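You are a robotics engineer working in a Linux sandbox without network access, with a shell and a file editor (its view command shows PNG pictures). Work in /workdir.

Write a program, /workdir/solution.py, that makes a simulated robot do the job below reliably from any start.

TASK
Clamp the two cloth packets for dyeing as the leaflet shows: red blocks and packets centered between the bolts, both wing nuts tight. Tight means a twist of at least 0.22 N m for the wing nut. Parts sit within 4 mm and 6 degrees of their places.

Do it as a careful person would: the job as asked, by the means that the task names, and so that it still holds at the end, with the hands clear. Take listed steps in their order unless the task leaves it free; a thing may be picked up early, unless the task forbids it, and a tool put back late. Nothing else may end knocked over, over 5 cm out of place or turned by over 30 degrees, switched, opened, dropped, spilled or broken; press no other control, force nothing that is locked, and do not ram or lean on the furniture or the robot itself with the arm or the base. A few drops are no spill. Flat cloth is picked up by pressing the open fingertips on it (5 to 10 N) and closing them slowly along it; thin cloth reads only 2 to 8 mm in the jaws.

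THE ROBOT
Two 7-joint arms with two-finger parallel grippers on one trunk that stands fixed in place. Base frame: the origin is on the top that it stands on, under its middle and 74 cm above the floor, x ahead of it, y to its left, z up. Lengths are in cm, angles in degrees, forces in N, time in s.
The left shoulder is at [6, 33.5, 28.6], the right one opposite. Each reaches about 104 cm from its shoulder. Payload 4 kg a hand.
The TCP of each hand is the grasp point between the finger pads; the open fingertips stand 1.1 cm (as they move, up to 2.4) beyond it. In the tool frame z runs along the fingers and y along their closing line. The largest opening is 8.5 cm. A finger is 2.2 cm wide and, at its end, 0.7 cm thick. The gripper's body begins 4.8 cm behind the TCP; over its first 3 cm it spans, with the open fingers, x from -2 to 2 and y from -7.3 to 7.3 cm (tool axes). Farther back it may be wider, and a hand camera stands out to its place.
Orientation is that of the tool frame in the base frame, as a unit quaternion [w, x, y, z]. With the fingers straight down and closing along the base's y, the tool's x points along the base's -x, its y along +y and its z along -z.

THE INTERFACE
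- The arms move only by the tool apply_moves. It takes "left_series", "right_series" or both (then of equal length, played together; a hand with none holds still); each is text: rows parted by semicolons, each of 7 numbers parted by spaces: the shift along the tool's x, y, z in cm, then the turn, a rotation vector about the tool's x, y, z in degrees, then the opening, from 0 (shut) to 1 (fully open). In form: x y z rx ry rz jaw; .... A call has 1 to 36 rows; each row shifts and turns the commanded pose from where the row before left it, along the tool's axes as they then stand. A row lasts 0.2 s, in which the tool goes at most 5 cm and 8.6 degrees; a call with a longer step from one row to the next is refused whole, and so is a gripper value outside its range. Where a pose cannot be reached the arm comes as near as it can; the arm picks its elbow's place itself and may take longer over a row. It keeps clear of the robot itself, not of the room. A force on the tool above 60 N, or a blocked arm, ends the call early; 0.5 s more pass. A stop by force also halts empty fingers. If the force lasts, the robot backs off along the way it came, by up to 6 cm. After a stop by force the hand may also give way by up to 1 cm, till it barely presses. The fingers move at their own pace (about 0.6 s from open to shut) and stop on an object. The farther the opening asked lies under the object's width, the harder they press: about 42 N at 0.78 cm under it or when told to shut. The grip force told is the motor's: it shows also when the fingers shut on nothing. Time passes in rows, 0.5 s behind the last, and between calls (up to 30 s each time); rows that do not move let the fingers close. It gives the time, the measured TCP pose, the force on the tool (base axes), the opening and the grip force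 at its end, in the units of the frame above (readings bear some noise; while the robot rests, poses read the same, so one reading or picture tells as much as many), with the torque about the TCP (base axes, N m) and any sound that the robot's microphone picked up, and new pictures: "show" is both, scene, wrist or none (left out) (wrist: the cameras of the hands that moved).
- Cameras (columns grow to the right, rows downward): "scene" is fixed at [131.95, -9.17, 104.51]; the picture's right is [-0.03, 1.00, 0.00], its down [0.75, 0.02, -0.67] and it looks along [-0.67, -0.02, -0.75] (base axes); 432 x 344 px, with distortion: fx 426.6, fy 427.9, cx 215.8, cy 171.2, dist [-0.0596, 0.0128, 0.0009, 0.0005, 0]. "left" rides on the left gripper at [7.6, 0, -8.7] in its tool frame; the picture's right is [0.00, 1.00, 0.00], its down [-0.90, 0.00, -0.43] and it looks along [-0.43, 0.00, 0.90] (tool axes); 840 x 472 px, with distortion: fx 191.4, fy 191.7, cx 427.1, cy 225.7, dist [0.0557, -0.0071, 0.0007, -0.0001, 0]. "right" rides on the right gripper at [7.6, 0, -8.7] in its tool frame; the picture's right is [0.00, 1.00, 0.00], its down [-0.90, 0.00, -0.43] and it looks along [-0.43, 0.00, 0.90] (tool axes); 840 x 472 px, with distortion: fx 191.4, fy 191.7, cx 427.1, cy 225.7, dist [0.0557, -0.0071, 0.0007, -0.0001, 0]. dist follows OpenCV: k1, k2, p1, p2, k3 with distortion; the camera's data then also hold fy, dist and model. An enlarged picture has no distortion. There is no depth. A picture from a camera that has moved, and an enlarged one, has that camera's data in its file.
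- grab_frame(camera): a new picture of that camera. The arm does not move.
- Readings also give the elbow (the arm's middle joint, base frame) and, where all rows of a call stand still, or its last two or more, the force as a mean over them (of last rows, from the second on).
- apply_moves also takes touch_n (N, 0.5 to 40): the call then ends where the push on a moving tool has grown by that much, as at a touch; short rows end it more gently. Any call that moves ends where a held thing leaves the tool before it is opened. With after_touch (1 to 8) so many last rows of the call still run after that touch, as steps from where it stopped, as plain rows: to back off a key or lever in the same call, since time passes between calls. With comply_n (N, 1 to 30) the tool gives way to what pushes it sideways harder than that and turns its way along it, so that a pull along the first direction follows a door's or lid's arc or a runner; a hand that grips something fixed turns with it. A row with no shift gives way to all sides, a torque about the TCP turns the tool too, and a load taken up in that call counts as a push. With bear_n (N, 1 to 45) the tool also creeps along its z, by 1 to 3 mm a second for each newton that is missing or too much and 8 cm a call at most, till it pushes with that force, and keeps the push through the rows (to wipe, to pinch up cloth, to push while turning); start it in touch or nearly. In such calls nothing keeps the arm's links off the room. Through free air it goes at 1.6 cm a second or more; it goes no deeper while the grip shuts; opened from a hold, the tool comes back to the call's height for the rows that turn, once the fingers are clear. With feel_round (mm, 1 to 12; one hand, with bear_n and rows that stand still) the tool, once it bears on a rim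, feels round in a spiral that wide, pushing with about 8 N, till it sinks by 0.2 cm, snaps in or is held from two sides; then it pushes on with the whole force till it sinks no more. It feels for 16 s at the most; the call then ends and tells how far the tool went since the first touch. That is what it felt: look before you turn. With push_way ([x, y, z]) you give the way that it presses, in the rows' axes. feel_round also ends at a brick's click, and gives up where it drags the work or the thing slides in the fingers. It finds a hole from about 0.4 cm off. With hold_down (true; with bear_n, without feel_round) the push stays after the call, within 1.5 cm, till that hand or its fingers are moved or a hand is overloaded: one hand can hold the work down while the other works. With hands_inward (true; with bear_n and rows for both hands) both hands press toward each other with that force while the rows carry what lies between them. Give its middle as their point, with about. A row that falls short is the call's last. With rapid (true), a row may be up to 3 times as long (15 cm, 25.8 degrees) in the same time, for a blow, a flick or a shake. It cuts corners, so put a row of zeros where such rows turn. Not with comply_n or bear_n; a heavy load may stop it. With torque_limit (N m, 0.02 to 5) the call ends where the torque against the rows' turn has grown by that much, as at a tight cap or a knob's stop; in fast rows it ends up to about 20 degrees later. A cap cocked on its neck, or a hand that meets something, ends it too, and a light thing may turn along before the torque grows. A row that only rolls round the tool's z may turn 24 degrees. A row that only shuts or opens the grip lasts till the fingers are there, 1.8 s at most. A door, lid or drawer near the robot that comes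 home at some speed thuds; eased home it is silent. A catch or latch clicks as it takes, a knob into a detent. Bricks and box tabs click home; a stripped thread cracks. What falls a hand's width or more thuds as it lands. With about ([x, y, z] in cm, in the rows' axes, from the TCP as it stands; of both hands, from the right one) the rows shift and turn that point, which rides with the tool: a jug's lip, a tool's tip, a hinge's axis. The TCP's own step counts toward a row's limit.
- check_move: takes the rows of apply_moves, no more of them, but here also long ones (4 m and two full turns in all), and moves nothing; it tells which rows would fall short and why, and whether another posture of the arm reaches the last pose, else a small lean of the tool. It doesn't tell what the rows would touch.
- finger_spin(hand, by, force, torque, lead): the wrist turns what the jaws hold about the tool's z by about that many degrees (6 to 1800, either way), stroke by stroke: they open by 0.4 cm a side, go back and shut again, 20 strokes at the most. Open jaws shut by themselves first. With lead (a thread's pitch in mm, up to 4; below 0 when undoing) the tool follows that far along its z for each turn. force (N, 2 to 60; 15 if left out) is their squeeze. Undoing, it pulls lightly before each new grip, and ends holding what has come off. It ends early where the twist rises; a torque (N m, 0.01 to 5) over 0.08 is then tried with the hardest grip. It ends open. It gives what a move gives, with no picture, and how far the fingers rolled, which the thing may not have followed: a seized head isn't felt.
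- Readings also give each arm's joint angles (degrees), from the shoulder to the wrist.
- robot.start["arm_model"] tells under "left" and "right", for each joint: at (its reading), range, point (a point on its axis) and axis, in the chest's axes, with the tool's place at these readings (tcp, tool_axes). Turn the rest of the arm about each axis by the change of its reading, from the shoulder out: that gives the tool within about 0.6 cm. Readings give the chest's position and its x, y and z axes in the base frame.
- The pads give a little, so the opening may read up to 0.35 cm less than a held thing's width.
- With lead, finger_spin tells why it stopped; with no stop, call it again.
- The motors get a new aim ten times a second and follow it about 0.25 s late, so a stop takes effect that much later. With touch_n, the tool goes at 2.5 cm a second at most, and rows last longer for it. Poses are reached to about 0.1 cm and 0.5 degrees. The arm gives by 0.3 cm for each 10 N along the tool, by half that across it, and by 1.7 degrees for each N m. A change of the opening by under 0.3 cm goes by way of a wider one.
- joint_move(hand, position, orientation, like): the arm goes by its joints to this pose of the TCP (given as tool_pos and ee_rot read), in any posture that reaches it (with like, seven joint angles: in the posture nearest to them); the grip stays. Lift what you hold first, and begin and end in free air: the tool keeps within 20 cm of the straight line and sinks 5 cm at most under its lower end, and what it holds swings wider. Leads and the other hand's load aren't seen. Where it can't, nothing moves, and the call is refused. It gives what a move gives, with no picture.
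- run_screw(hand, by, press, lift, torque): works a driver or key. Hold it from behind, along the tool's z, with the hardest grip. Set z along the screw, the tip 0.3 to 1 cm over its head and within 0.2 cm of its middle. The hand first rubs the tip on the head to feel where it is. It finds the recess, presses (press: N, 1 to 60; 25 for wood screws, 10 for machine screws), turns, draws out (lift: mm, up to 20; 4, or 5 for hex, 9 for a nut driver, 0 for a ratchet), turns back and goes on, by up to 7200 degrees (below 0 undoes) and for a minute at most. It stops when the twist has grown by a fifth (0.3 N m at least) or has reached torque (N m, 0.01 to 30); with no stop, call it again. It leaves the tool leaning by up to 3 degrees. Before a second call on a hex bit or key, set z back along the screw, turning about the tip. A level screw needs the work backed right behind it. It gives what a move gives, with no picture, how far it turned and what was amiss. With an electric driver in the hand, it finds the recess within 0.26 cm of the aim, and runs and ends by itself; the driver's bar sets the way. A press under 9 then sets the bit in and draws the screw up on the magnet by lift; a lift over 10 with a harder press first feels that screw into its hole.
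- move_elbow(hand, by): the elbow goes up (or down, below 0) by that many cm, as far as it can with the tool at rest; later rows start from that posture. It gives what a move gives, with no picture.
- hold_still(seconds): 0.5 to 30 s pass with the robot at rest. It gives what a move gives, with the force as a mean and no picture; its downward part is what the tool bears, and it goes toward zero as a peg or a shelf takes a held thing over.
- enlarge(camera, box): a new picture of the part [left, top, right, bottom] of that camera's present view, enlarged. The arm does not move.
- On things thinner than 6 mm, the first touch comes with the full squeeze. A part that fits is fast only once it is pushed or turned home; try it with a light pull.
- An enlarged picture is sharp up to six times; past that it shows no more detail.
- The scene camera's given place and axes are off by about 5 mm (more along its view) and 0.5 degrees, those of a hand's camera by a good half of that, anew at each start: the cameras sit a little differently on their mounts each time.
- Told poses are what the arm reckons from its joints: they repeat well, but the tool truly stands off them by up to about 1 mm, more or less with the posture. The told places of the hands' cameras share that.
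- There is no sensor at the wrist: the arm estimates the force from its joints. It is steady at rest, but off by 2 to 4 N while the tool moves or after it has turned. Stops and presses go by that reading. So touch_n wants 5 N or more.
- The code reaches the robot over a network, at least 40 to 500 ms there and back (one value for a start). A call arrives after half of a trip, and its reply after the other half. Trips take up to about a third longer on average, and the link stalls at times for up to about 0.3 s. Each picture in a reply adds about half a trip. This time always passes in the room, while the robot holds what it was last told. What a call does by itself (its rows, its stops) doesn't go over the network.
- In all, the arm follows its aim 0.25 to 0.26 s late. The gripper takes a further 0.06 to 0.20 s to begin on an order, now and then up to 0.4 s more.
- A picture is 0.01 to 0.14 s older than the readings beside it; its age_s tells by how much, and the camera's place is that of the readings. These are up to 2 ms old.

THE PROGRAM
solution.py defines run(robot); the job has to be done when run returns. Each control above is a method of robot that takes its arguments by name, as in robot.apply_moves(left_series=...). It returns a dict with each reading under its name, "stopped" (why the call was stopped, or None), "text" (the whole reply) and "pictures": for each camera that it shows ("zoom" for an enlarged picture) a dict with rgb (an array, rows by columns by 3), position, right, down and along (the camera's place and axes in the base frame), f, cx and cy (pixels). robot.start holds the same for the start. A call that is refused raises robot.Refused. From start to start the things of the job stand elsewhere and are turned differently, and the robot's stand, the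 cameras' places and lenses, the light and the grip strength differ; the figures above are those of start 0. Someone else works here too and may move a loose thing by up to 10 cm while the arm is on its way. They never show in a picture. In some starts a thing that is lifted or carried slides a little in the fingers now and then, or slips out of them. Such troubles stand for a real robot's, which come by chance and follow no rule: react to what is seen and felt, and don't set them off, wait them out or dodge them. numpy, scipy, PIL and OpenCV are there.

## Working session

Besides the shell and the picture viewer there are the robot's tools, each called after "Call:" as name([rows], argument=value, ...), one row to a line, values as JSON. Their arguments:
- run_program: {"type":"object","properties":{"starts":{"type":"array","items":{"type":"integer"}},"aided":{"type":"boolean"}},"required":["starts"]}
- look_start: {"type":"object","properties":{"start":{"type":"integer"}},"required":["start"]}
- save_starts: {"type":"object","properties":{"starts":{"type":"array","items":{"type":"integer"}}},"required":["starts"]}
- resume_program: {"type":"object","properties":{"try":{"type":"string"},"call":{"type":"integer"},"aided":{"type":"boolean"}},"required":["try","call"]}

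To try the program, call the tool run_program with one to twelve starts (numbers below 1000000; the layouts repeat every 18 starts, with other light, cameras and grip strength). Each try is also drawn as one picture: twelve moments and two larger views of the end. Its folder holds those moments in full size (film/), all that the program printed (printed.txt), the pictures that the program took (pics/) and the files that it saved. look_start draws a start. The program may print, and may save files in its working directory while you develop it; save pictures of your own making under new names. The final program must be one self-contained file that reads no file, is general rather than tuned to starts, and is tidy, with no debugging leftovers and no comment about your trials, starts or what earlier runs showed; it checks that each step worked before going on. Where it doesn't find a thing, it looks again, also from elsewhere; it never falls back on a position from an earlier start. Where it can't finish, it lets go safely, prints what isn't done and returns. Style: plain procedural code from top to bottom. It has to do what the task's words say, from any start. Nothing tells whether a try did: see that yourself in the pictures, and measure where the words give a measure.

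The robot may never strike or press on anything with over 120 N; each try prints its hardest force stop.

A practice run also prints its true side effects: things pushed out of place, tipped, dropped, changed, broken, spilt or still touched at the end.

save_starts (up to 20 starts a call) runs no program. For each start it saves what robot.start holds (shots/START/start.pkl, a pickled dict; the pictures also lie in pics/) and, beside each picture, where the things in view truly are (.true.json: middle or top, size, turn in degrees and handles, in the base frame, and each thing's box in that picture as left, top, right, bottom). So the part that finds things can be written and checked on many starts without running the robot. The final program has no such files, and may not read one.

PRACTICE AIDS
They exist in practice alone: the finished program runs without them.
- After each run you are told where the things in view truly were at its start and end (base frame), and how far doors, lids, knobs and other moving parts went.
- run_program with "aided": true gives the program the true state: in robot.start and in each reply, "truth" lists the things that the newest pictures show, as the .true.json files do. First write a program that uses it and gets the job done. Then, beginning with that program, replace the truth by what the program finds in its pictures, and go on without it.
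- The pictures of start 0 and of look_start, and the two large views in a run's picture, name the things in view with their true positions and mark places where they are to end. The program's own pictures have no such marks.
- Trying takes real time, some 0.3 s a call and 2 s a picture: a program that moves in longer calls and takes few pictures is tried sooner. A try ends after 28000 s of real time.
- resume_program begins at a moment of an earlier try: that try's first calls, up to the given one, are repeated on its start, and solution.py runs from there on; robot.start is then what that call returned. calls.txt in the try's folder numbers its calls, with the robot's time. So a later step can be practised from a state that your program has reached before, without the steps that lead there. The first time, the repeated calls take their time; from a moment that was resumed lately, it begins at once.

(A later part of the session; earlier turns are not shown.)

View /workdir/view/scenes0.png

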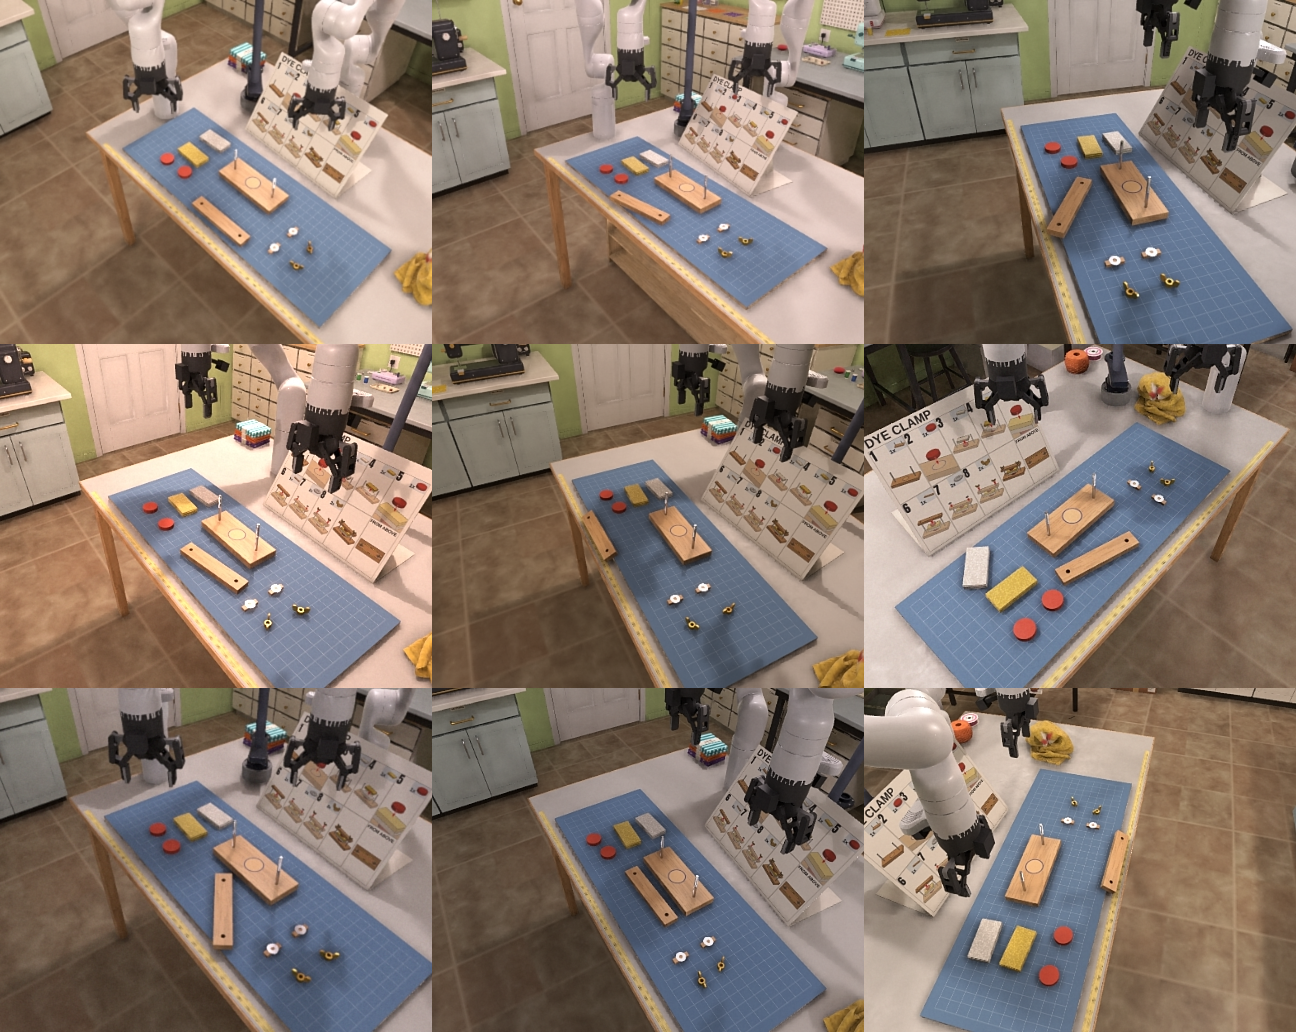

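View /workdir/view/scenes1.png

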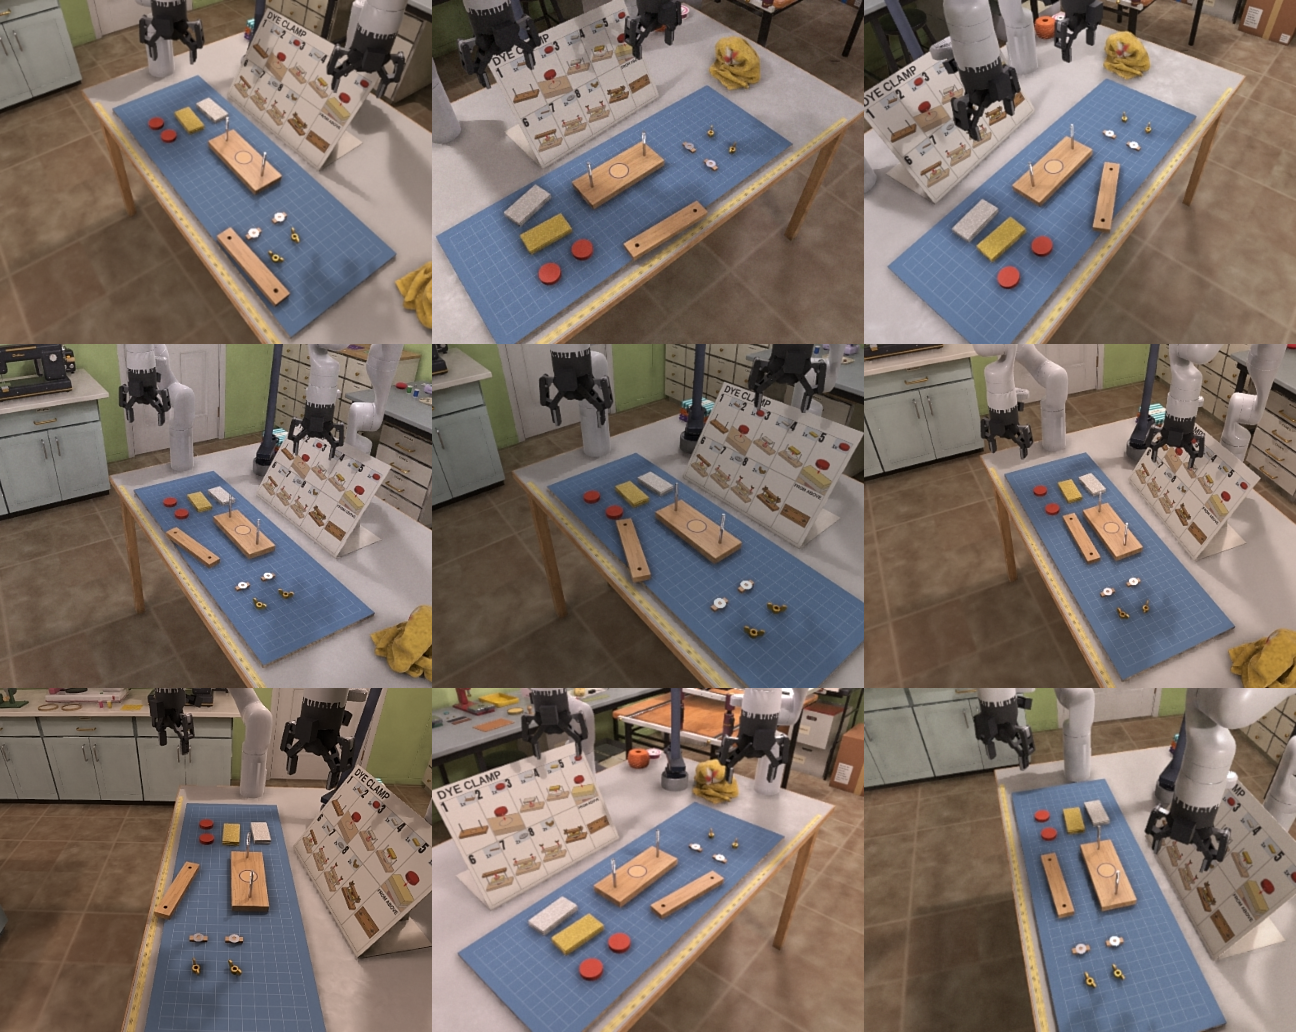

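```bash
cd /workdir; cat > lst.py <<'E'
import json,pickle,numpy as np
for i in range(18):
    th={}
    T=json.load(open(f'shots/{i}/pics/000_scene.true.json'))['things']
    d=pickle.load(open(f'shots/{i}/start.pkl','rb'))
    B=[t for t in T if t['name']=='project board'][0]
    a=np.radians(B['yaw']);R=np.array([[np.cos(a),np.sin(a)],[-np.sin(a),np.cos(a)]])
    print('---',i,'board',B['centre'],B['yaw'],B['size'],'L',d['left_tool_pos'],d['left_ee_rot'],'R',d['right_tool_pos'],d['right_ee_rot'],'chest',d['chest position'], 'sh',d['arm_model']['left']['point'][1],d['arm_model']['right']['point'][1])
    for t in sorted(T,key=lambda t:t['name']):
        if t is B: continue
        l=R@(np.array(t['centre'][:2])-B['centre'][:2])
        print('   ',t['name'].ljust(14),t['centre'],'loc',l.round(1),'yaw',t['yaw'],'rel',(t['yaw']-B['yaw']+180)%360-180,t['size'],t['foot_top_z'])
E
python3 lst.py
```

```text
--- 0 board [46.3, -3.9, 1.0] 45.0 [86.0, 33.0, 1.9] L [43.89, 13.59, 27.81] [0.0, 0.001, 1.0, 0.0] R [46.5, -28.25, 34.61] [0.001, 0.001, 1.0, 0.001] chest [0.02, 0.0, 28.59] sh [5.99, 33.54, 0.0] [5.66, -33.42, 0.0]
    clamp bar      [57.4, -10.9, 1.9] loc [  2.9 -12.8] yaw 46.0 rel 1.0 [20.4, 4.0, 1.6] [1.1, 2.7]
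    clamp base     [43.5, -1.1, 6.4] loc [0. 4.] yaw 45.0 rel 0.0 [22.0, 9.0, 10.7] [1.1, 11.8]
    clamp leaflet  [24.6, 17.9, 13.3] loc [ 0.1 30.8] yaw 42.0 rel -3.0 [42.0, 19.3, 26.5] [0.0, 26.5]
    cloth packet   [23.7, -13.8, 1.9] loc [-23.   9.] yaw 48.0 rel 3.0 [10.4, 5.2, 1.6] [1.1, 2.7]
    cloth packet   [30.5, -20.9, 1.9] loc [-23.2  -0.8] yaw -136.0 rel 179.0 [10.4, 5.2, 1.6] [1.1, 2.7]
    resist block   [38.5, -23.0, 1.8] loc [-19.  -8.] yaw 45.0 rel 0.0 [4.6, 4.6, 1.3] [1.1, 2.4]
    resist block   [32.9, -29.4, 1.8] loc [-27.5  -8.6] yaw 45.0 rel 0.0 [4.6, 4.6, 1.3] [1.1, 2.4]
    steel washer   [66.1, 4.6, 2.0] loc [20. -8.] yaw 45.0 rel 0.0 [2.4, 2.4, 0.2] [1.9, 2.1]
    steel washer   [60.5, 10.2, 2.0] loc [20.  -0.1] yaw 45.0 rel 0.0 [2.4, 2.4, 0.2] [1.9, 2.1]
    wing nut       [71.8, 10.2, 2.2] loc [28.  -8.1] yaw 65.0 rel 20.0 [4.0, 1.6, 2.1] [1.1, 3.2]
    wing nut       [66.1, 14.5, 2.2] loc [27. -1.] yaw -179.0 rel 136.0 [4.0, 1.6, 2.1] [1.1, 3.2]
--- 1 board [49.9, -0.4, 1.0] 45.0 [86.0, 33.0, 1.9] L [41.55, 19.65, 33.99] [0.0, 0.0, 1.0, 0.0] R [43.34, -15.39, 31.39] [0.0, 0.0, 1.0, 0.0] chest [0.01, 0.0, 28.56] sh [5.92, 33.53, 0.0] [5.98, -33.54, 0.0]
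    clamp bar      [57.5, -11.3, 1.9] loc [ -2.3 -13.1] yaw -122.0 rel -167.0 [20.4, 4.0, 1.6] [1.1, 2.7]
    clamp base     [47.0, 2.5, 6.4] loc [0.  4.1] yaw 45.0 rel 0.0 [22.0, 9.0, 10.7] [1.1, 11.8]
    clamp leaflet  [22.8, 17.7, 13.3] loc [-6.4 32. ] yaw 37.0 rel -8.0 [42.0, 19.3, 26.5] [0.0, 26.5]
    cloth packet   [27.2, -10.3, 1.9] loc [-23.1   9.1] yaw 48.0 rel 3.0 [10.4, 5.2, 1.6] [1.1, 2.7]
    cloth packet   [33.2, -16.3, 1.9] loc [-23.1   0.6] yaw 41.0 rel -4.0 [10.4, 5.2, 1.6] [1.1, 2.7]
    resist block   [42.1, -19.5, 1.8] loc [-19.  -8.] yaw 45.0 rel 0.0 [4.6, 4.6, 1.3] [1.1, 2.4]
    resist block   [36.4, -25.8, 1.8] loc [-27.5  -8.4] yaw 45.0 rel 0.0 [4.6, 4.6, 1.3] [1.1, 2.4]
    steel washer   [69.7, 8.1, 2.0] loc [20. -8.] yaw 45.0 rel 0.0 [2.4, 2.4, 0.2] [1.9, 2.1]
    steel washer   [64.0, 13.8, 2.0] loc [20.   0.1] yaw 45.0 rel 0.0 [2.4, 2.4, 0.2] [1.9, 2.1]
    wing nut       [75.3, 13.8, 2.2] loc [28.  -7.9] yaw 65.0 rel 20.0 [4.0, 1.6, 2.1] [1.1, 3.2]
    wing nut       [69.7, 19.4, 2.2] loc [28. -0.] yaw 85.0 rel 40.0 [4.0, 1.6, 2.1] [1.1, 3.2]
--- 2 board [55.5, -5.0, 1.0] 90.0 [86.0, 33.0, 1.9] L [44.37, 11.94, 26.33] [-0.001, 0.0, 1.0, 0.0] R [41.92, -18.95, 32.65] [0.001, 0.0, 1.0, 0.0] chest [-0.01, 0.0, 28.58] sh [6.05, 33.54, 0.0] [5.86, -33.52, 0.0]
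    clamp bar      [67.2, -4.2, 1.9] loc [  0.8 -11.7] yaw -125.0 rel 145.0 [20.4, 4.0, 1.6] [1.1, 2.7]
    clamp base     [51.5, -5.0, 6.4] loc [-0.  4.] yaw 90.0 rel 0.0 [22.0, 9.0, 10.7] [1.1, 11.8]
    clamp leaflet  [24.5, -14.1, 13.3] loc [-9.1 31. ] yaw 98.0 rel 8.0 [42.0, 19.3, 26.5] [0.0, 26.5]
    cloth packet   [46.5, -28.0, 1.9] loc [-23.   9.] yaw 93.0 rel 3.0 [10.4, 5.2, 1.6] [1.1, 2.7]
    cloth packet   [55.0, -28.0, 1.9] loc [-23.    0.5] yaw 86.0 rel -4.0 [10.4, 5.2, 1.6] [1.1, 2.7]
    resist block   [62.8, -22.0, 1.8] loc [-17.   -7.3] yaw -12.0 rel -102.0 [4.6, 4.6, 1.3] [1.1, 2.4]
    resist block   [65.4, -30.5, 1.8] loc [-25.5  -9.9] yaw 161.0 rel 71.0 [4.6, 4.6, 1.3] [1.1, 2.4]
    steel washer   [63.5, 15.0, 2.0] loc [20. -8.] yaw 90.0 rel 0.0 [2.4, 2.4, 0.2] [1.9, 2.1]
    steel washer   [55.5, 15.0, 2.0] loc [20.  0.] yaw 90.0 rel 0.0 [2.4, 2.4, 0.2] [1.9, 2.1]
    wing nut       [63.5, 23.0, 2.2] loc [28. -8.] yaw 110.0 rel 20.0 [4.0, 1.6, 2.1] [1.1, 3.2]
    wing nut       [55.5, 23.0, 2.2] loc [28.  0.] yaw 130.0 rel 40.0 [4.0, 1.6, 2.1] [1.1, 3.2]
--- 3 board [50.5, -10.0, 1.0] 90.0 [86.0, 33.0, 1.9] L [44.67, 10.78, 30.61] [0.0, 0.0, 1.0, 0.0] R [45.27, -30.15, 32.51] [0.0, 0.0, 1.0, 0.001] chest [-0.01, -0.01, 28.57] sh [6.07, 33.53, 0.0] [5.61, -33.37, 0.0]
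    clamp bar      [58.4, -4.8, 1.9] loc [ 5.2 -7.9] yaw -80.0 rel -170.0 [20.4, 4.0, 1.6] [1.1, 2.7]
    clamp base     [46.5, -10.0, 6.4] loc [-0.  4.] yaw 90.0 rel 0.0 [22.0, 9.0, 10.7] [1.1, 11.8]
    clamp leaflet  [18.7, 1.2, 13.3] loc [11.2 31.8] yaw 89.0 rel -1.0 [42.0, 19.3, 26.5] [0.0, 26.5]
    cloth packet   [41.5, -33.0, 1.9] loc [-23.   9.] yaw 93.0 rel 3.0 [10.4, 5.2, 1.6] [1.1, 2.7]
    cloth packet   [50.0, -33.0, 1.9] loc [-23.    0.5] yaw 86.0 rel -4.0 [10.4, 5.2, 1.6] [1.1, 2.7]
    resist block   [59.2, -27.2, 1.8] loc [-17.2  -8.7] yaw 105.0 rel 15.0 [4.6, 4.6, 1.3] [1.1, 2.4]
    resist block   [59.0, -37.5, 1.8] loc [-27.5  -8.5] yaw 90.0 rel 0.0 [4.6, 4.6, 1.3] [1.1, 2.4]
    steel washer   [58.5, 10.0, 2.0] loc [20. -8.] yaw 90.0 rel 0.0 [2.4, 2.4, 0.2] [1.9, 2.1]
    steel washer   [50.5, 10.0, 2.0] loc [20.  0.] yaw 90.0 rel 0.0 [2.4, 2.4, 0.2] [1.9, 2.1]
    wing nut       [58.8, 16.3, 2.2] loc [26.3 -8.3] yaw -139.0 rel 131.0 [4.0, 1.6, 2.1] [1.1, 3.2]
    wing nut       [50.5, 18.0, 2.2] loc [28.  0.] yaw 130.0 rel 40.0 [4.0, 1.6, 2.1] [1.1, 3.2]
--- 4 board [55.5, -5.0, 1.0] 90.0 [86.0, 33.0, 1.9] L [36.77, 8.11, 33.72] [0.0, -0.001, 1.0, 0.0] R [41.63, -19.55, 33.97] [0.001, 0.0, 1.0, 0.0] chest [0.0, -0.02, 28.57] sh [6.25, 33.48, 0.0] [5.74, -33.47, 0.0]
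    clamp bar      [72.8, -15.3, 1.6] loc [-10.3 -17.3] yaw 91.0 rel 1.0 [20.4, 4.0, 1.6] [0.0, 3.3]
    clamp base     [51.5, -5.0, 6.4] loc [-0.  4.] yaw 90.0 rel 0.0 [22.0, 9.0, 10.7] [1.1, 11.8]
    clamp leaflet  [23.2, 1.5, 13.3] loc [ 6.5 32.3] yaw 98.0 rel 8.0 [42.0, 19.3, 26.5] [0.0, 26.5]
    cloth packet   [46.5, -28.0, 1.9] loc [-23.   9.] yaw 93.0 rel 3.0 [10.4, 5.2, 1.6] [1.1, 2.7]
    cloth packet   [55.0, -28.0, 1.9] loc [-23.    0.5] yaw 86.0 rel -4.0 [10.4, 5.2, 1.6] [1.1, 2.7]
    resist block   [62.6, -24.4, 1.8] loc [-19.4  -7.1] yaw 45.0 rel -45.0 [4.6, 4.6, 1.3] [1.1, 2.4]
    resist block   [64.0, -32.5, 1.8] loc [-27.5  -8.5] yaw 90.0 rel 0.0 [4.6, 4.6, 1.3] [1.1, 2.4]
    steel washer   [63.5, 15.0, 2.0] loc [20. -8.] yaw 90.0 rel 0.0 [2.4, 2.4, 0.2] [1.9, 2.1]
    steel washer   [55.5, 15.0, 2.0] loc [20.  0.] yaw 90.0 rel 0.0 [2.4, 2.4, 0.2] [1.9, 2.1]
    wing nut       [63.5, 23.0, 2.2] loc [28. -8.] yaw 110.0 rel 20.0 [4.0, 1.6, 2.1] [1.1, 3.2]
    wing nut       [53.6, 23.3, 2.2] loc [28.3  1.9] yaw 9.0 rel -81.0 [4.0, 1.6, 2.1] [1.1, 3.2]
--- 5 board [56.9, -13.8, 1.0] 135.0 [86.0, 33.0, 1.9] L [44.8, 10.36, 32.11] [-0.001, 0.0, 1.0, 0.0] R [46.68, -27.95, 27.34] [0.002, -0.001, 1.0, 0.0] chest [0.01, -0.01, 28.58] sh [6.12, 33.52, 0.0] [5.65, -33.41, 0.0]
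    clamp bar      [65.7, -11.1, 1.9] loc [-4.3 -8.1] yaw 119.0 rel -16.0 [20.4, 4.0, 1.6] [1.1, 2.7]
    clamp base     [54.1, -16.6, 6.4] loc [-0.  4.] yaw 135.0 rel 0.0 [22.0, 9.0, 10.7] [1.1, 11.8]
    clamp leaflet  [41.3, -41.6, 13.3] loc [-8.6 30.7] yaw 131.0 rel -4.0 [42.0, 19.3, 26.5] [0.0, 26.5]
    cloth packet   [66.9, -38.8, 1.9] loc [-24.7  10.6] yaw 2.0 rel -133.0 [10.4, 5.2, 1.6] [1.1, 2.7]
    cloth packet   [72.8, -30.4, 1.9] loc [-23.    0.5] yaw 131.0 rel -4.0 [10.4, 5.2, 1.6] [1.1, 2.7]
    resist block   [76.0, -21.6, 1.8] loc [-19.  -8.] yaw 135.0 rel 0.0 [4.6, 4.6, 1.3] [1.1, 2.4]
    resist block   [82.4, -27.2, 1.8] loc [-27.5  -8.6] yaw 135.0 rel 0.0 [4.6, 4.6, 1.3] [1.1, 2.4]
    steel washer   [48.4, 6.0, 2.0] loc [20. -8.] yaw 135.0 rel 0.0 [2.4, 2.4, 0.2] [1.9, 2.1]
    steel washer   [42.8, 0.4, 2.0] loc [20.  -0.1] yaw 135.0 rel 0.0 [2.4, 2.4, 0.2] [1.9, 2.1]
    wing nut       [42.7, 9.2, 2.2] loc [26.3 -6.2] yaw 84.0 rel -51.0 [4.0, 1.6, 2.1] [1.1, 3.2]
    wing nut       [37.1, 6.0, 2.2] loc [28. -0.] yaw 175.0 rel 40.0 [4.0, 1.6, 2.1] [1.1, 3.2]
--- 6 board [49.9, -0.4, 1.0] 45.0 [86.0, 33.0, 1.9] L [43.93, 13.64, 25.91] [0.0, 0.0, 1.0, 0.0] R [50.38, -20.34, 27.26] [0.0, 0.0, 1.0, 0.0] chest [-0.01, 0.01, 28.61] sh [6.01, 33.54, 0.0] [5.85, -33.52, 0.0]
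    clamp bar      [60.7, -3.3, 1.9] loc [ 5.6 -9.7] yaw 7.0 rel -38.0 [20.4, 4.0, 1.6] [1.1, 2.7]
    clamp base     [47.0, 2.5, 6.4] loc [0.  4.1] yaw 45.0 rel 0.0 [22.0, 9.0, 10.7] [1.1, 11.8]
    clamp leaflet  [26.9, 22.6, 13.3] loc [-0.  32.5] yaw 44.0 rel -1.0 [42.0, 19.3, 26.5] [0.0, 26.5]
    cloth packet   [27.2, -10.3, 1.9] loc [-23.1   9.1] yaw 48.0 rel 3.0 [10.4, 5.2, 1.6] [1.1, 2.7]
    cloth packet   [33.2, -16.3, 1.9] loc [-23.1   0.6] yaw 41.0 rel -4.0 [10.4, 5.2, 1.6] [1.1, 2.7]
    resist block   [42.1, -19.5, 1.8] loc [-19.  -8.] yaw 45.0 rel 0.0 [4.6, 4.6, 1.3] [1.1, 2.4]
    resist block   [35.7, -24.8, 1.8] loc [-27.3  -7.2] yaw 163.0 rel 118.0 [4.6, 4.6, 1.3] [1.1, 2.4]
    steel washer   [69.7, 8.1, 2.0] loc [20. -8.] yaw 45.0 rel 0.0 [2.4, 2.4, 0.2] [1.9, 2.1]
    steel washer   [64.0, 13.8, 2.0] loc [20.   0.1] yaw 45.0 rel 0.0 [2.4, 2.4, 0.2] [1.9, 2.1]
    wing nut       [75.3, 13.8, 2.2] loc [28.  -7.9] yaw 65.0 rel 20.0 [4.0, 1.6, 2.1] [1.1, 3.2]
    wing nut       [69.7, 19.4, 2.2] loc [28. -0.] yaw 85.0 rel 40.0 [4.0, 1.6, 2.1] [1.1, 3.2]
--- 7 board [55.5, -5.0, 1.0] 90.0 [86.0, 33.0, 1.9] L [44.03, 13.27, 30.92] [0.0, 0.0, 1.0, 0.0] R [40.45, -21.82, 34.92] [0.0, 0.0, 1.0, 0.0] chest [-0.01, 0.02, 28.57] sh [6.08, 33.53, 0.0] [5.68, -33.43, 0.0]
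    clamp bar      [60.6, -4.2, 1.9] loc [ 0.8 -5.1] yaw -88.0 rel -178.0 [20.4, 4.0, 1.6] [1.1, 2.7]
    clamp base     [51.5, -5.0, 6.4] loc [-0.  4.] yaw 90.0 rel 0.0 [22.0, 9.0, 10.7] [1.1, 11.8]
    clamp leaflet  [22.9, 1.5, 13.3] loc [ 6.5 32.6] yaw 85.0 rel -5.0 [42.0, 19.3, 26.5] [0.0, 26.5]
    cloth packet   [46.5, -28.0, 1.9] loc [-23.   9.] yaw 93.0 rel 3.0 [10.4, 5.2, 1.6] [1.1, 2.7]
    cloth packet   [55.0, -28.0, 1.9] loc [-23.    0.5] yaw 86.0 rel -4.0 [10.4, 5.2, 1.6] [1.1, 2.7]
    resist block   [63.5, -24.0, 1.8] loc [-19.  -8.] yaw 90.0 rel 0.0 [4.6, 4.6, 1.3] [1.1, 2.4]
    resist block   [64.9, -31.3, 1.8] loc [-26.3  -9.4] yaw -72.0 rel -162.0 [4.6, 4.6, 1.3] [1.1, 2.4]
    steel washer   [63.5, 15.0, 2.0] loc [20. -8.] yaw 90.0 rel 0.0 [2.4, 2.4, 0.2] [1.9, 2.1]
    steel washer   [55.5, 15.0, 2.0] loc [20.  0.] yaw 90.0 rel 0.0 [2.4, 2.4, 0.2] [1.9, 2.1]
    wing nut       [62.7, 22.2, 2.2] loc [27.2 -7.2] yaw 78.0 rel -12.0 [4.0, 1.6, 2.1] [1.1, 3.2]
    wing nut       [56.7, 21.5, 2.2] loc [26.5 -1.2] yaw 38.0 rel -52.0 [4.0, 1.6, 2.1] [1.1, 3.2]
--- 8 board [55.5, -5.0, 1.0] 90.0 [86.0, 33.0, 1.9] L [43.45, 15.05, 27.87] [0.0, 0.0, 1.0, 0.0] R [48.37, -24.76, 26.58] [0.0, 0.0, 1.0, 0.0] chest [0.01, 0.01, 28.58] sh [6.05, 33.54, 0.0] [5.73, -33.46, 0.0]
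    clamp bar      [72.6, 3.7, 1.7] loc [  8.7 -17.1] yaw -91.0 rel 179.0 [20.4, 4.0, 1.6] [0.0, 3.4]
    clamp base     [51.5, -5.0, 6.4] loc [-0.  4.] yaw 90.0 rel 0.0 [22.0, 9.0, 10.7] [1.1, 11.8]
    clamp leaflet  [23.3, -2.9, 13.3] loc [ 2.1 32.2] yaw 83.0 rel -7.0 [42.0, 19.3, 26.5] [0.0, 26.5]
    cloth packet   [46.5, -28.0, 1.9] loc [-23.   9.] yaw 93.0 rel 3.0 [10.4, 5.2, 1.6] [1.1, 2.7]
    cloth packet   [55.0, -28.0, 1.9] loc [-23.    0.5] yaw 86.0 rel -4.0 [10.4, 5.2, 1.6] [1.1, 2.7]
    resist block   [64.5, -22.2, 1.8] loc [-17.2  -9. ] yaw -144.0 rel 126.0 [4.6, 4.6, 1.3] [1.1, 2.4]
    resist block   [64.0, -32.5, 1.8] loc [-27.5  -8.5] yaw 90.0 rel 0.0 [4.6, 4.6, 1.3] [1.1, 2.4]
    steel washer   [63.5, 15.0, 2.0] loc [20. -8.] yaw 90.0 rel 0.0 [2.4, 2.4, 0.2] [1.9, 2.1]
    steel washer   [55.5, 15.0, 2.0] loc [20.  0.] yaw 90.0 rel 0.0 [2.4, 2.4, 0.2] [1.9, 2.1]
    wing nut       [63.4, 21.1, 2.2] loc [26.1 -7.9] yaw 61.0 rel -29.0 [4.0, 1.6, 2.1] [1.1, 3.2]
    wing nut       [55.5, 23.0, 2.2] loc [28.  0.] yaw 130.0 rel 40.0 [4.0, 1.6, 2.1] [1.1, 3.2]
--- 9 board [49.9, -0.4, 1.0] 45.0 [86.0, 33.0, 1.9] L [47.85, 25.82, 29.97] [0.001, 0.0, 1.0, -0.001] R [43.01, -16.31, 29.95] [0.0, 0.001, 1.0, 0.0] chest [0.0, 0.01, 28.57] sh [5.76, 33.48, 0.0] [5.92, -33.53, 0.0]
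    clamp bar      [77.9, 8.6, 1.9] loc [ 26.2 -13.4] yaw -133.0 rel -178.0 [20.4, 4.0, 1.6] [1.1, 2.7]
    clamp base     [47.0, 2.5, 6.4] loc [0.  4.1] yaw 45.0 rel 0.0 [22.0, 9.0, 10.7] [1.1, 11.8]
    clamp leaflet  [24.1, 14.6, 13.3] loc [-7.6 28.8] yaw 47.0 rel 2.0 [42.0, 19.3, 26.5] [0.0, 26.5]
    cloth packet   [27.2, -10.3, 1.9] loc [-23.1   9.1] yaw 48.0 rel 3.0 [10.4, 5.2, 1.6] [1.1, 2.7]
    cloth packet   [33.2, -16.3, 1.9] loc [-23.1   0.6] yaw 41.0 rel -4.0 [10.4, 5.2, 1.6] [1.1, 2.7]
    resist block   [41.1, -20.6, 1.8] loc [-20.5  -8.1] yaw 45.0 rel 0.0 [4.6, 4.6, 1.3] [1.1, 2.4]
    resist block   [36.4, -25.8, 1.8] loc [-27.5  -8.4] yaw 45.0 rel 0.0 [4.6, 4.6, 1.3] [1.1, 2.4]
    steel washer   [69.7, 8.1, 2.0] loc [20. -8.] yaw 45.0 rel 0.0 [2.4, 2.4, 0.2] [1.9, 2.1]
    steel washer   [64.0, 13.8, 2.0] loc [20.   0.1] yaw 45.0 rel 0.0 [2.4, 2.4, 0.2] [1.9, 2.1]
    wing nut       [75.3, 13.8, 2.2] loc [28.  -7.9] yaw 65.0 rel 20.0 [4.0, 1.6, 2.1] [1.1, 3.2]
    wing nut       [68.9, 17.7, 2.2] loc [26.2 -0.6] yaw -154.0 rel 161.0 [4.0, 1.6, 2.1] [1.1, 3.2]
--- 10 board [55.5, -5.0, 1.0] 90.0 [86.0, 33.0, 1.9] L [44.48, 11.74, 27.86] [0.001, 0.0, 1.0, 0.0] R [40.74, -21.31, 34.1] [0.0, 0.0, 1.0, 0.0] chest [0.01, -0.01, 28.59] sh [6.03, 33.54, 0.0] [5.69, -33.44, 0.0]
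    clamp bar      [71.2, -6.5, 1.9] loc [ -1.5 -15.7] yaw -94.0 rel 176.0 [20.4, 4.0, 1.6] [1.1, 2.7]
    clamp base     [51.5, -5.0, 6.4] loc [-0.  4.] yaw 90.0 rel 0.0 [22.0, 9.0, 10.7] [1.1, 11.8]
    clamp leaflet  [25.3, 1.8, 13.3] loc [ 6.8 30.2] yaw 94.0 rel 4.0 [42.0, 19.3, 26.5] [0.0, 26.5]
    cloth packet   [45.4, -27.3, 1.9] loc [-22.3  10.1] yaw -75.0 rel -165.0 [10.4, 5.2, 1.6] [1.1, 2.7]
    cloth packet   [55.0, -28.0, 1.9] loc [-23.    0.5] yaw 86.0 rel -4.0 [10.4, 5.2, 1.6] [1.1, 2.7]
    resist block   [63.5, -24.0, 1.8] loc [-19.  -8.] yaw 90.0 rel 0.0 [4.6, 4.6, 1.3] [1.1, 2.4]
    resist block   [64.0, -32.5, 1.8] loc [-27.5  -8.5] yaw 90.0 rel 0.0 [4.6, 4.6, 1.3] [1.1, 2.4]
    steel washer   [63.5, 15.0, 2.0] loc [20. -8.] yaw 90.0 rel 0.0 [2.4, 2.4, 0.2] [1.9, 2.1]
    steel washer   [55.5, 15.0, 2.0] loc [20.  0.] yaw 90.0 rel 0.0 [2.4, 2.4, 0.2] [1.9, 2.1]
    wing nut       [63.5, 23.0, 2.2] loc [28. -8.] yaw 110.0 rel 20.0 [4.0, 1.6, 2.1] [1.1, 3.2]
    wing nut       [55.5, 23.0, 2.2] loc [28.  0.] yaw 130.0 rel 40.0 [4.0, 1.6, 2.1] [1.1, 3.2]
--- 11 board [50.5, 0.0, 1.0] 90.0 [86.0, 33.0, 1.9] L [43.2, 15.77, 28.29] [0.0, -0.001, 1.0, 0.001] R [43.89, -13.58, 26.62] [-0.001, 0.0, 1.0, -0.001] chest [0.0, 0.0, 28.59] sh [5.97, 33.54, 0.0] [6.01, -33.54, 0.0]
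    clamp bar      [62.2, 1.3, 1.9] loc [  1.3 -11.7] yaw -63.0 rel -153.0 [20.4, 4.0, 1.6] [1.1, 2.7]
    clamp base     [46.5, 0.0, 6.4] loc [-0.  4.] yaw 90.0 rel 0.0 [22.0, 9.0, 10.7] [1.1, 11.8]
    clamp leaflet  [17.4, -5.1, 13.3] loc [-5.1 33.1] yaw 94.0 rel 4.0 [42.0, 19.3, 26.5] [0.0, 26.5]
    cloth packet   [41.5, -23.0, 1.9] loc [-23.   9.] yaw 93.0 rel 3.0 [10.4, 5.2, 1.6] [1.1, 2.7]
    cloth packet   [50.0, -23.0, 1.9] loc [-23.    0.5] yaw 86.0 rel -4.0 [10.4, 5.2, 1.6] [1.1, 2.7]
    resist block   [58.5, -19.0, 1.8] loc [-19.  -8.] yaw 90.0 rel 0.0 [4.6, 4.6, 1.3] [1.1, 2.4]
    resist block   [57.7, -28.9, 1.8] loc [-28.9  -7.2] yaw -40.0 rel -130.0 [4.6, 4.6, 1.3] [1.1, 2.4]
    steel washer   [58.5, 20.0, 2.0] loc [20. -8.] yaw 90.0 rel 0.0 [2.4, 2.4, 0.2] [1.9, 2.1]
    steel washer   [50.5, 20.0, 2.0] loc [20.  0.] yaw 90.0 rel 0.0 [2.4, 2.4, 0.2] [1.9, 2.1]
    wing nut       [58.5, 28.0, 2.2] loc [28. -8.] yaw 110.0 rel 20.0 [4.0, 1.6, 2.1] [1.1, 3.2]
    wing nut       [50.5, 28.0, 2.2] loc [28.  0.] yaw 130.0 rel 40.0 [4.0, 1.6, 2.1] [1.1, 3.2]
--- 12 board [49.9, -0.4, 1.0] 45.0 [86.0, 33.0, 1.9] L [41.41, 19.99, 28.91] [0.0, 0.0, 1.0, 0.0] R [47.24, -26.93, 35.12] [0.001, 0.001, 1.0, 0.0] chest [0.0, -0.01, 28.59] sh [5.89, 33.53, 0.0] [5.69, -33.44, 0.0]
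    clamp bar      [57.8, -10.2, 1.9] loc [ -1.3 -12.5] yaw -122.0 rel -167.0 [20.4, 4.0, 1.6] [1.1, 2.7]
    clamp base     [47.0, 2.5, 6.4] loc [0.  4.1] yaw 45.0 rel 0.0 [22.0, 9.0, 10.7] [1.1, 11.8]
    clamp leaflet  [27.3, 22.2, 13.3] loc [-0. 32.] yaw 46.0 rel 1.0 [42.0, 19.3, 26.5] [0.0, 26.5]
    cloth packet   [27.2, -10.3, 1.9] loc [-23.1   9.1] yaw 48.0 rel 3.0 [10.4, 5.2, 1.6] [1.1, 2.7]
    cloth packet   [33.2, -16.3, 1.9] loc [-23.1   0.6] yaw 41.0 rel -4.0 [10.4, 5.2, 1.6] [1.1, 2.7]
    resist block   [42.1, -19.5, 1.8] loc [-19.  -8.] yaw 45.0 rel 0.0 [4.6, 4.6, 1.3] [1.1, 2.4]
    resist block   [36.4, -25.8, 1.8] loc [-27.5  -8.4] yaw 45.0 rel 0.0 [4.6, 4.6, 1.3] [1.1, 2.4]
    steel washer   [69.7, 8.1, 2.0] loc [20. -8.] yaw 45.0 rel 0.0 [2.4, 2.4, 0.2] [1.9, 2.1]
    steel washer   [64.0, 13.8, 2.0] loc [20.   0.1] yaw 45.0 rel 0.0 [2.4, 2.4, 0.2] [1.9, 2.1]
    wing nut       [75.3, 13.8, 2.2] loc [28.  -7.9] yaw 65.0 rel 20.0 [4.0, 1.6, 2.1] [1.1, 3.2]
    wing nut       [69.7, 19.4, 2.2] loc [28. -0.] yaw 85.0 rel 40.0 [4.0, 1.6, 2.1] [1.1, 3.2]
--- 13 board [49.9, -0.4, 1.0] 45.0 [86.0, 33.0, 1.9] L [42.39, 18.0, 33.43] [0.001, -0.001, 1.0, 0.001] R [48.88, -23.82, 30.73] [0.0, 0.001, 1.0, 0.001] chest [-0.0, 0.01, 28.58] sh [6.01, 33.54, 0.0] [5.76, -33.48, 0.0]
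    clamp bar      [55.3, -12.5, 1.9] loc [ -4.7 -12.4] yaw 22.0 rel -23.0 [20.4, 4.0, 1.6] [1.1, 2.7]
    clamp base     [47.0, 2.5, 6.4] loc [0.  4.1] yaw 45.0 rel 0.0 [22.0, 9.0, 10.7] [1.1, 11.8]
    clamp leaflet  [27.7, 19.1, 13.3] loc [-1.9 29.5] yaw 46.0 rel 1.0 [42.0, 19.3, 26.5] [0.0, 26.5]
    cloth packet   [27.2, -10.3, 1.9] loc [-23.1   9.1] yaw 48.0 rel 3.0 [10.4, 5.2, 1.6] [1.1, 2.7]
    cloth packet   [33.2, -16.3, 1.9] loc [-23.1   0.6] yaw 41.0 rel -4.0 [10.4, 5.2, 1.6] [1.1, 2.7]
    resist block   [42.1, -19.5, 1.8] loc [-19.  -8.] yaw 45.0 rel 0.0 [4.6, 4.6, 1.3] [1.1, 2.4]
    resist block   [35.8, -27.2, 1.8] loc [-28.9  -9. ] yaw -11.0 rel -56.0 [4.6, 4.6, 1.3] [1.1, 2.4]
    steel washer   [69.7, 8.1, 2.0] loc [20. -8.] yaw 45.0 rel 0.0 [2.4, 2.4, 0.2] [1.9, 2.1]
    steel washer   [64.0, 13.8, 2.0] loc [20.   0.1] yaw 45.0 rel 0.0 [2.4, 2.4, 0.2] [1.9, 2.1]
    wing nut       [76.0, 14.5, 2.2] loc [29.  -7.9] yaw -100.0 rel -145.0 [4.0, 1.6, 2.1] [1.1, 3.2]
    wing nut       [69.7, 19.4, 2.2] loc [28. -0.] yaw 85.0 rel 40.0 [4.0, 1.6, 2.1] [1.1, 3.2]
--- 14 board [49.9, -0.4, 1.0] 45.0 [86.0, 33.0, 1.9] L [42.97, 16.54, 28.62] [0.0, -0.002, 1.0, -0.002] R [51.34, -27.49, 26.8] [0.001, 0.0, 1.0, 0.001] chest [0.0, -0.01, 28.59] sh [5.99, 33.54, 0.0] [5.71, -33.45, 0.0]
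    clamp bar      [52.8, -5.5, 1.9] loc [-1.6 -5.7] yaw -138.0 rel 177.0 [20.4, 4.0, 1.6] [1.1, 2.7]
    clamp base     [47.0, 2.5, 6.4] loc [0.  4.1] yaw 45.0 rel 0.0 [22.0, 9.0, 10.7] [1.1, 11.8]
    clamp leaflet  [27.3, 21.5, 13.3] loc [-0.5 31.5] yaw 42.0 rel -3.0 [42.0, 19.3, 26.5] [0.0, 26.5]
    cloth packet   [27.2, -10.3, 1.9] loc [-23.1   9.1] yaw 48.0 rel 3.0 [10.4, 5.2, 1.6] [1.1, 2.7]
    cloth packet   [33.2, -16.3, 1.9] loc [-23.1   0.6] yaw 41.0 rel -4.0 [10.4, 5.2, 1.6] [1.1, 2.7]
    resist block   [43.7, -18.4, 1.8] loc [-17.1  -8.3] yaw -87.0 rel -132.0 [4.6, 4.6, 1.3] [1.1, 2.4]
    resist block   [36.4, -25.8, 1.8] loc [-27.5  -8.4] yaw 45.0 rel 0.0 [4.6, 4.6, 1.3] [1.1, 2.4]
    steel washer   [69.7, 8.1, 2.0] loc [20. -8.] yaw 45.0 rel 0.0 [2.4, 2.4, 0.2] [1.9, 2.1]
    steel washer   [64.0, 13.8, 2.0] loc [20.   0.1] yaw 45.0 rel 0.0 [2.4, 2.4, 0.2] [1.9, 2.1]
    wing nut       [75.3, 13.8, 2.2] loc [28.  -7.9] yaw 65.0 rel 20.0 [4.0, 1.6, 2.1] [1.1, 3.2]
    wing nut       [71.4, 18.9, 2.2] loc [28.8 -1.6] yaw 180.0 rel 135.0 [4.0, 1.6, 2.1] [1.1, 3.2]
--- 15 board [49.9, -0.4, 1.0] 45.0 [86.0, 33.0, 1.9] L [43.88, 13.62, 34.54] [-0.001, 0.0, 1.0, -0.001] R [47.65, -26.15, 30.95] [0.001, 0.001, 1.0, 0.0] chest [-0.0, -0.01, 28.58] sh [6.04, 33.54, 0.0] [5.7, -33.45, 0.0]
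    clamp bar      [62.6, -7.7, 1.9] loc [  3.8 -14.1] yaw 28.0 rel -17.0 [20.4, 4.0, 1.6] [1.1, 2.7]
    clamp base     [47.0, 2.5, 6.4] loc [0.  4.1] yaw 45.0 rel 0.0 [22.0, 9.0, 10.7] [1.1, 11.8]
    clamp leaflet  [27.6, 23.1, 13.3] loc [ 0.8 32.4] yaw 56.0 rel 11.0 [42.0, 19.3, 26.5] [0.0, 26.5]
    cloth packet   [27.2, -10.3, 1.9] loc [-23.1   9.1] yaw 48.0 rel 3.0 [10.4, 5.2, 1.6] [1.1, 2.7]
    cloth packet   [34.6, -16.0, 1.9] loc [-21.8  -0.2] yaw -137.0 rel 178.0 [10.4, 5.2, 1.6] [1.1, 2.7]
    resist block   [42.1, -19.5, 1.8] loc [-19.  -8.] yaw 45.0 rel 0.0 [4.6, 4.6, 1.3] [1.1, 2.4]
    resist block   [36.4, -25.8, 1.8] loc [-27.5  -8.4] yaw 45.0 rel 0.0 [4.6, 4.6, 1.3] [1.1, 2.4]
    steel washer   [69.7, 8.1, 2.0] loc [20. -8.] yaw 45.0 rel 0.0 [2.4, 2.4, 0.2] [1.9, 2.1]
    steel washer   [64.0, 13.8, 2.0] loc [20.   0.1] yaw 45.0 rel 0.0 [2.4, 2.4, 0.2] [1.9, 2.1]
    wing nut       [75.3, 13.8, 2.2] loc [28.  -7.9] yaw 65.0 rel 20.0 [4.0, 1.6, 2.1] [1.1, 3.2]
    wing nut       [69.7, 19.4, 2.2] loc [28. -0.] yaw 85.0 rel 40.0 [4.0, 1.6, 2.1] [1.1, 3.2]
--- 16 board [56.9, -13.8, 1.0] 135.0 [86.0, 33.0, 1.9] L [53.59, 8.85, 27.8] [0.0, -0.001, 1.0, -0.001] R [42.34, -34.09, 30.47] [0.0, 0.0, 1.0, 0.0] chest [0.02, 0.0, 28.59] sh [6.1, 33.53, 0.0] [5.55, -33.29, 0.0]
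    clamp bar      [61.9, -4.7, 1.9] loc [  2.9 -10. ] yaw -56.0 rel 169.0 [20.4, 4.0, 1.6] [1.1, 2.7]
    clamp base     [54.1, -16.6, 6.4] loc [-0.  4.] yaw 135.0 rel 0.0 [22.0, 9.0, 10.7] [1.1, 11.8]
    clamp leaflet  [41.3, -43.0, 13.3] loc [-9.6 31.7] yaw 132.0 rel -3.0 [42.0, 19.3, 26.5] [0.0, 26.5]
    cloth packet   [66.8, -36.4, 1.9] loc [-23.   9.] yaw 138.0 rel 3.0 [10.4, 5.2, 1.6] [1.1, 2.7]
    cloth packet   [72.8, -30.4, 1.9] loc [-23.    0.5] yaw 131.0 rel -4.0 [10.4, 5.2, 1.6] [1.1, 2.7]
    resist block   [76.0, -21.6, 1.8] loc [-19.  -8.] yaw 135.0 rel 0.0 [4.6, 4.6, 1.3] [1.1, 2.4]
    resist block   [82.4, -27.2, 1.8] loc [-27.5  -8.6] yaw 135.0 rel 0.0 [4.6, 4.6, 1.3] [1.1, 2.4]
    steel washer   [48.4, 6.0, 2.0] loc [20. -8.] yaw 135.0 rel 0.0 [2.4, 2.4, 0.2] [1.9, 2.1]
    steel washer   [42.8, 0.4, 2.0] loc [20.  -0.1] yaw 135.0 rel 0.0 [2.4, 2.4, 0.2] [1.9, 2.1]
    wing nut       [42.8, 11.7, 2.2] loc [28.  -8.1] yaw 155.0 rel 20.0 [4.0, 1.6, 2.1] [1.1, 3.2]
    wing nut       [37.1, 6.0, 2.2] loc [28. -0.] yaw 175.0 rel 40.0 [4.0, 1.6, 2.1] [1.1, 3.2]
--- 17 board [46.3, -3.9, 1.0] 45.0 [86.0, 33.0, 1.9] L [51.36, 17.77, 26.0] [0.0, 0.0, 1.0, 0.0] R [47.88, -25.59, 31.44] [0.0, 0.0, 1.0, -0.001] chest [0.01, 0.0, 28.57] sh [5.9, 33.53, 0.0] [5.78, -33.49, 0.0]
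    clamp bar      [53.0, -10.6, 1.9] loc [ 0.  -9.5] yaw 47.0 rel 2.0 [20.4, 4.0, 1.6] [1.1, 2.7]
    clamp base     [43.5, -1.1, 6.4] loc [0. 4.] yaw 45.0 rel 0.0 [22.0, 9.0, 10.7] [1.1, 11.8]
    clamp leaflet  [31.2, 23.1, 13.3] loc [ 8.4 29.8] yaw 46.0 rel 1.0 [42.0, 19.3, 26.5] [0.0, 26.5]
    cloth packet   [23.0, -15.6, 1.9] loc [-24.7   8.2] yaw 47.0 rel 2.0 [10.4, 5.2, 1.6] [1.1, 2.7]
    cloth packet   [29.7, -19.8, 1.9] loc [-23.    0.5] yaw 41.0 rel -4.0 [10.4, 5.2, 1.6] [1.1, 2.7]
    resist block   [38.5, -23.0, 1.8] loc [-19.  -8.] yaw 45.0 rel 0.0 [4.6, 4.6, 1.3] [1.1, 2.4]
    resist block   [32.9, -29.4, 1.8] loc [-27.5  -8.6] yaw 45.0 rel 0.0 [4.6, 4.6, 1.3] [1.1, 2.4]
    steel washer   [66.1, 4.6, 2.0] loc [20. -8.] yaw 45.0 rel 0.0 [2.4, 2.4, 0.2] [1.9, 2.1]
    steel washer   [60.5, 10.2, 2.0] loc [20.  -0.1] yaw 45.0 rel 0.0 [2.4, 2.4, 0.2] [1.9, 2.1]
    wing nut       [71.8, 10.2, 2.2] loc [28.  -8.1] yaw 65.0 rel 20.0 [4.0, 1.6, 2.1] [1.1, 3.2]
    wing nut       [67.1, 14.5, 2.2] loc [27.7 -1.7] yaw 65.0 rel 20.0 [4.0, 1.6, 2.1] [1.1, 3.2]Traceback (most recent call last):
  File "/workdir/lst.py", line 12, in <module>
    print('   ',t['name'].ljust(14),t['centre'],'loc',l.round(1),'yaw',t['yaw'],'rel',(t['yaw']-B['yaw']+180)%360-180,t['size'],t['foot_top_z'])
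                                                                       ~^^^^^^^
KeyError: 'yaw'
```

```bash
cd /workdir; cat > solution.py <<'E'
import numpy as np, pickle
from scipy.spatial.transform import Rotation as Rot
from PIL import Image
def run(robot):
    print(robot.start.get('truth'))
    k=0
    for box in ([0,40,110,150],[90,40,200,150],[0,110,110,220],[90,100,200,210],[0,20,210,220],[160,120,260,220],[250,100,330,170]):
        r=robot.enlarge(camera='scene',box=box)
        print(r['text'])
        p=r['pictures']['zoom']
        print({a:(b.shape if a=='rgb' else b) for a,b in p.items()})
        Image.fromarray(p['rgb']).save(f'z{k}.png');k+=1
E
```

```text
(no output)
```

Call:
run_program(starts=[5], aided=true)

```text
start 5: the program ran to its end; ended at 1 s after 7 calls; force stops 0; side effects: none; picture: runs/002_start5/film.png
truly, at the start (base frame, cm): resist block middle [76.0, -21.6, 1.8], turned 135.0 degrees; cloth packet middle [66.9, -38.8, 1.9], turned 2.0 degrees; cloth packet middle [72.8, -30.4, 1.9], turned 131.0 degrees; resist block middle [82.4, -27.2, 1.8], turned 135.0 degrees; clamp bar middle [65.7, -11.1, 1.9], turned 119.0 degrees; steel washer middle [48.4, 6.0, 2.0], turned 135.0 degrees; steel washer middle [42.8, 0.4, 2.0], turned 135.0 degrees; wing nut middle [42.7, 9.2, 2.2], turned 84.0 degrees; wing nut middle [37.1, 6.0, 2.2], turned 175.0 degrees; clamp leaflet middle [41.3, -41.6, 13.3], turned 131.0 degrees; clamp base middle [54.1, -16.6, 6.4], turned 135.0 degrees; project board middle [56.9, -13.8, 1.0], turned 135.0 degrees
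truly, at the end (base frame, cm): resist block middle [76.0, -21.6, 1.8], turned 135.0 degrees; cloth packet middle [66.9, -38.8, 1.9], turned 2.0 degrees; cloth packet middle [72.8, -30.4, 1.9], turned 131.0 degrees; resist block middle [82.4, -27.2, 1.8], turned 135.0 degrees; clamp bar middle [65.7, -11.1, 1.9], turned 119.0 degrees; steel washer middle [48.4, 6.0, 2.0], turned 135.0 degrees; steel washer middle [42.8, 0.4, 2.0], turned 135.0 degrees; wing nut middle [42.7, 9.2, 2.2], turned 84.0 degrees; wing nut middle [37.1, 6.0, 2.2], turned 175.0 degrees; clamp leaflet middle [41.3, -41.6, 13.3], turned 131.0 degrees; clamp base middle [54.1, -16.6, 6.4], turned 135.0 degrees; project board middle [56.9, -13.8, 1.0], turned 135.0 degrees
e': 'clamp leaflet', 'centre': [41.3, -41.6, 13.3], 'size': [42.0, 19.3, 26.5], 'yaw': 131.0, 'tilt': 0, 'foot_top_z': [0.0, 26.5]}, {'name': 'clamp base', 'centre': [54.1, -16.6, 6.4], 'size': [22.0, 9.0, 10.7], 'yaw': 135.0, 'tilt': 0, 'foot_top_z': [1.1, 11.8]}, {'name': 'project board', 'centre': [56.9, -13.8, 1.0], 'size': [86.0, 33.0, 1.9], 'yaw': 135.0, 'tilt': 0, 'foot_top_z': [0.0, 1.9]}]
3.04 times; it has an f, cx and cy of its own
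{'position': array([119.01, -16.97,  80.23]), 'right': array([0.0448, 0.999 , 0.    ]), 'down': array([ 0.7631, -0.0342, -0.6454]), 'along': array([-0.6448,  0.0289, -0.7638]), 'f': 1231.4, 'cx': 684.5, 'cy': 407.7, 'age_s': 0.038, 'rgb': (343, 432, 3)}
3.08 times; it has an f, cx and cy of its own
{'position': array([119.01, -16.97,  80.23]), 'right': array([0.0448, 0.999 , 0.    ]), 'down': array([ 0.7631, -0.0342, -0.6454]), 'along': array([-0.6448,  0.0289, -0.7638]), 'f': 1246.9, 'cx': 436.5, 'cy': 407.9, 'age_s': 0.027, 'rgb': (343, 432, 3)}
3.07 times; it has an f, cx and cy of its own
{'position': array([119.01, -16.97,  80.23]), 'right': array([0.0448, 0.999 , 0.    ]), 'down': array([ 0.7631, -0.0342, -0.6454]), 'along': array([-0.6448,  0.0289, -0.7638]), 'f': 1244.1, 'cx': 691.6, 'cy': 191.1, 'age_s': 0.04, 'rgb': (343, 432, 3)}
3.10 times; it has an f, cx and cy of its own
{'position': array([119.01, -16.97,  80.23]), 'right': array([0.0448, 0.999 , 0.    ]), 'down': array([ 0.7631, -0.0342, -0.6454]), 'along': array([-0.6448,  0.0289, -0.7638]), 'f': 1257.2, 'cx': 437.4, 'cy': 222.2, 'age_s': 0.033, 'rgb': (343, 432, 3)}
1.68 times; it has an f, cx and cy of its own
{'position': array([119.01, -16.97,  80.23]), 'right': array([0.0448, 0.999 , 0.    ]), 'down': array([ 0.7631, -0.0342, -0.6454]), 'along': array([-0.6448,  0.0289, -0.7638]), 'f': 680.3, 'cx': 378.1, 'cy': 260.0, 'age_s': 0.015, 'rgb': (343, 432, 3)}
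3.43 times; it has an f, cx and cy of its own
{'position': array([119.01, -16.97,  80.23]), 'right': array([0.0448, 0.999 , 0.    ]), 'down': array([ 0.7631, -0.0342, -0.6454]), 'along': array([-0.6448,  0.0289, -0.7638]), 'f': 1390.5, 'cx': 235.9, 'cy': 175.6, 'age_s': 0.018, 'rgb': (343, 432, 3)}
4.88 times; it has an f, cx and cy of its own
{'position': array([119.01, -16.97,  80.23]), 'right': array([0.0448, 0.999 , 0.    ]), 'down': array([ 0.7631, -0.0342, -0.6454]), 'along': array([-0.6448,  0.0289, -0.7638]), 'f': 1974.5, 'cx': -147.7, 'cy': 348.6, 'age_s': 0.021, 'rgb': (343, 432, 3)}
```

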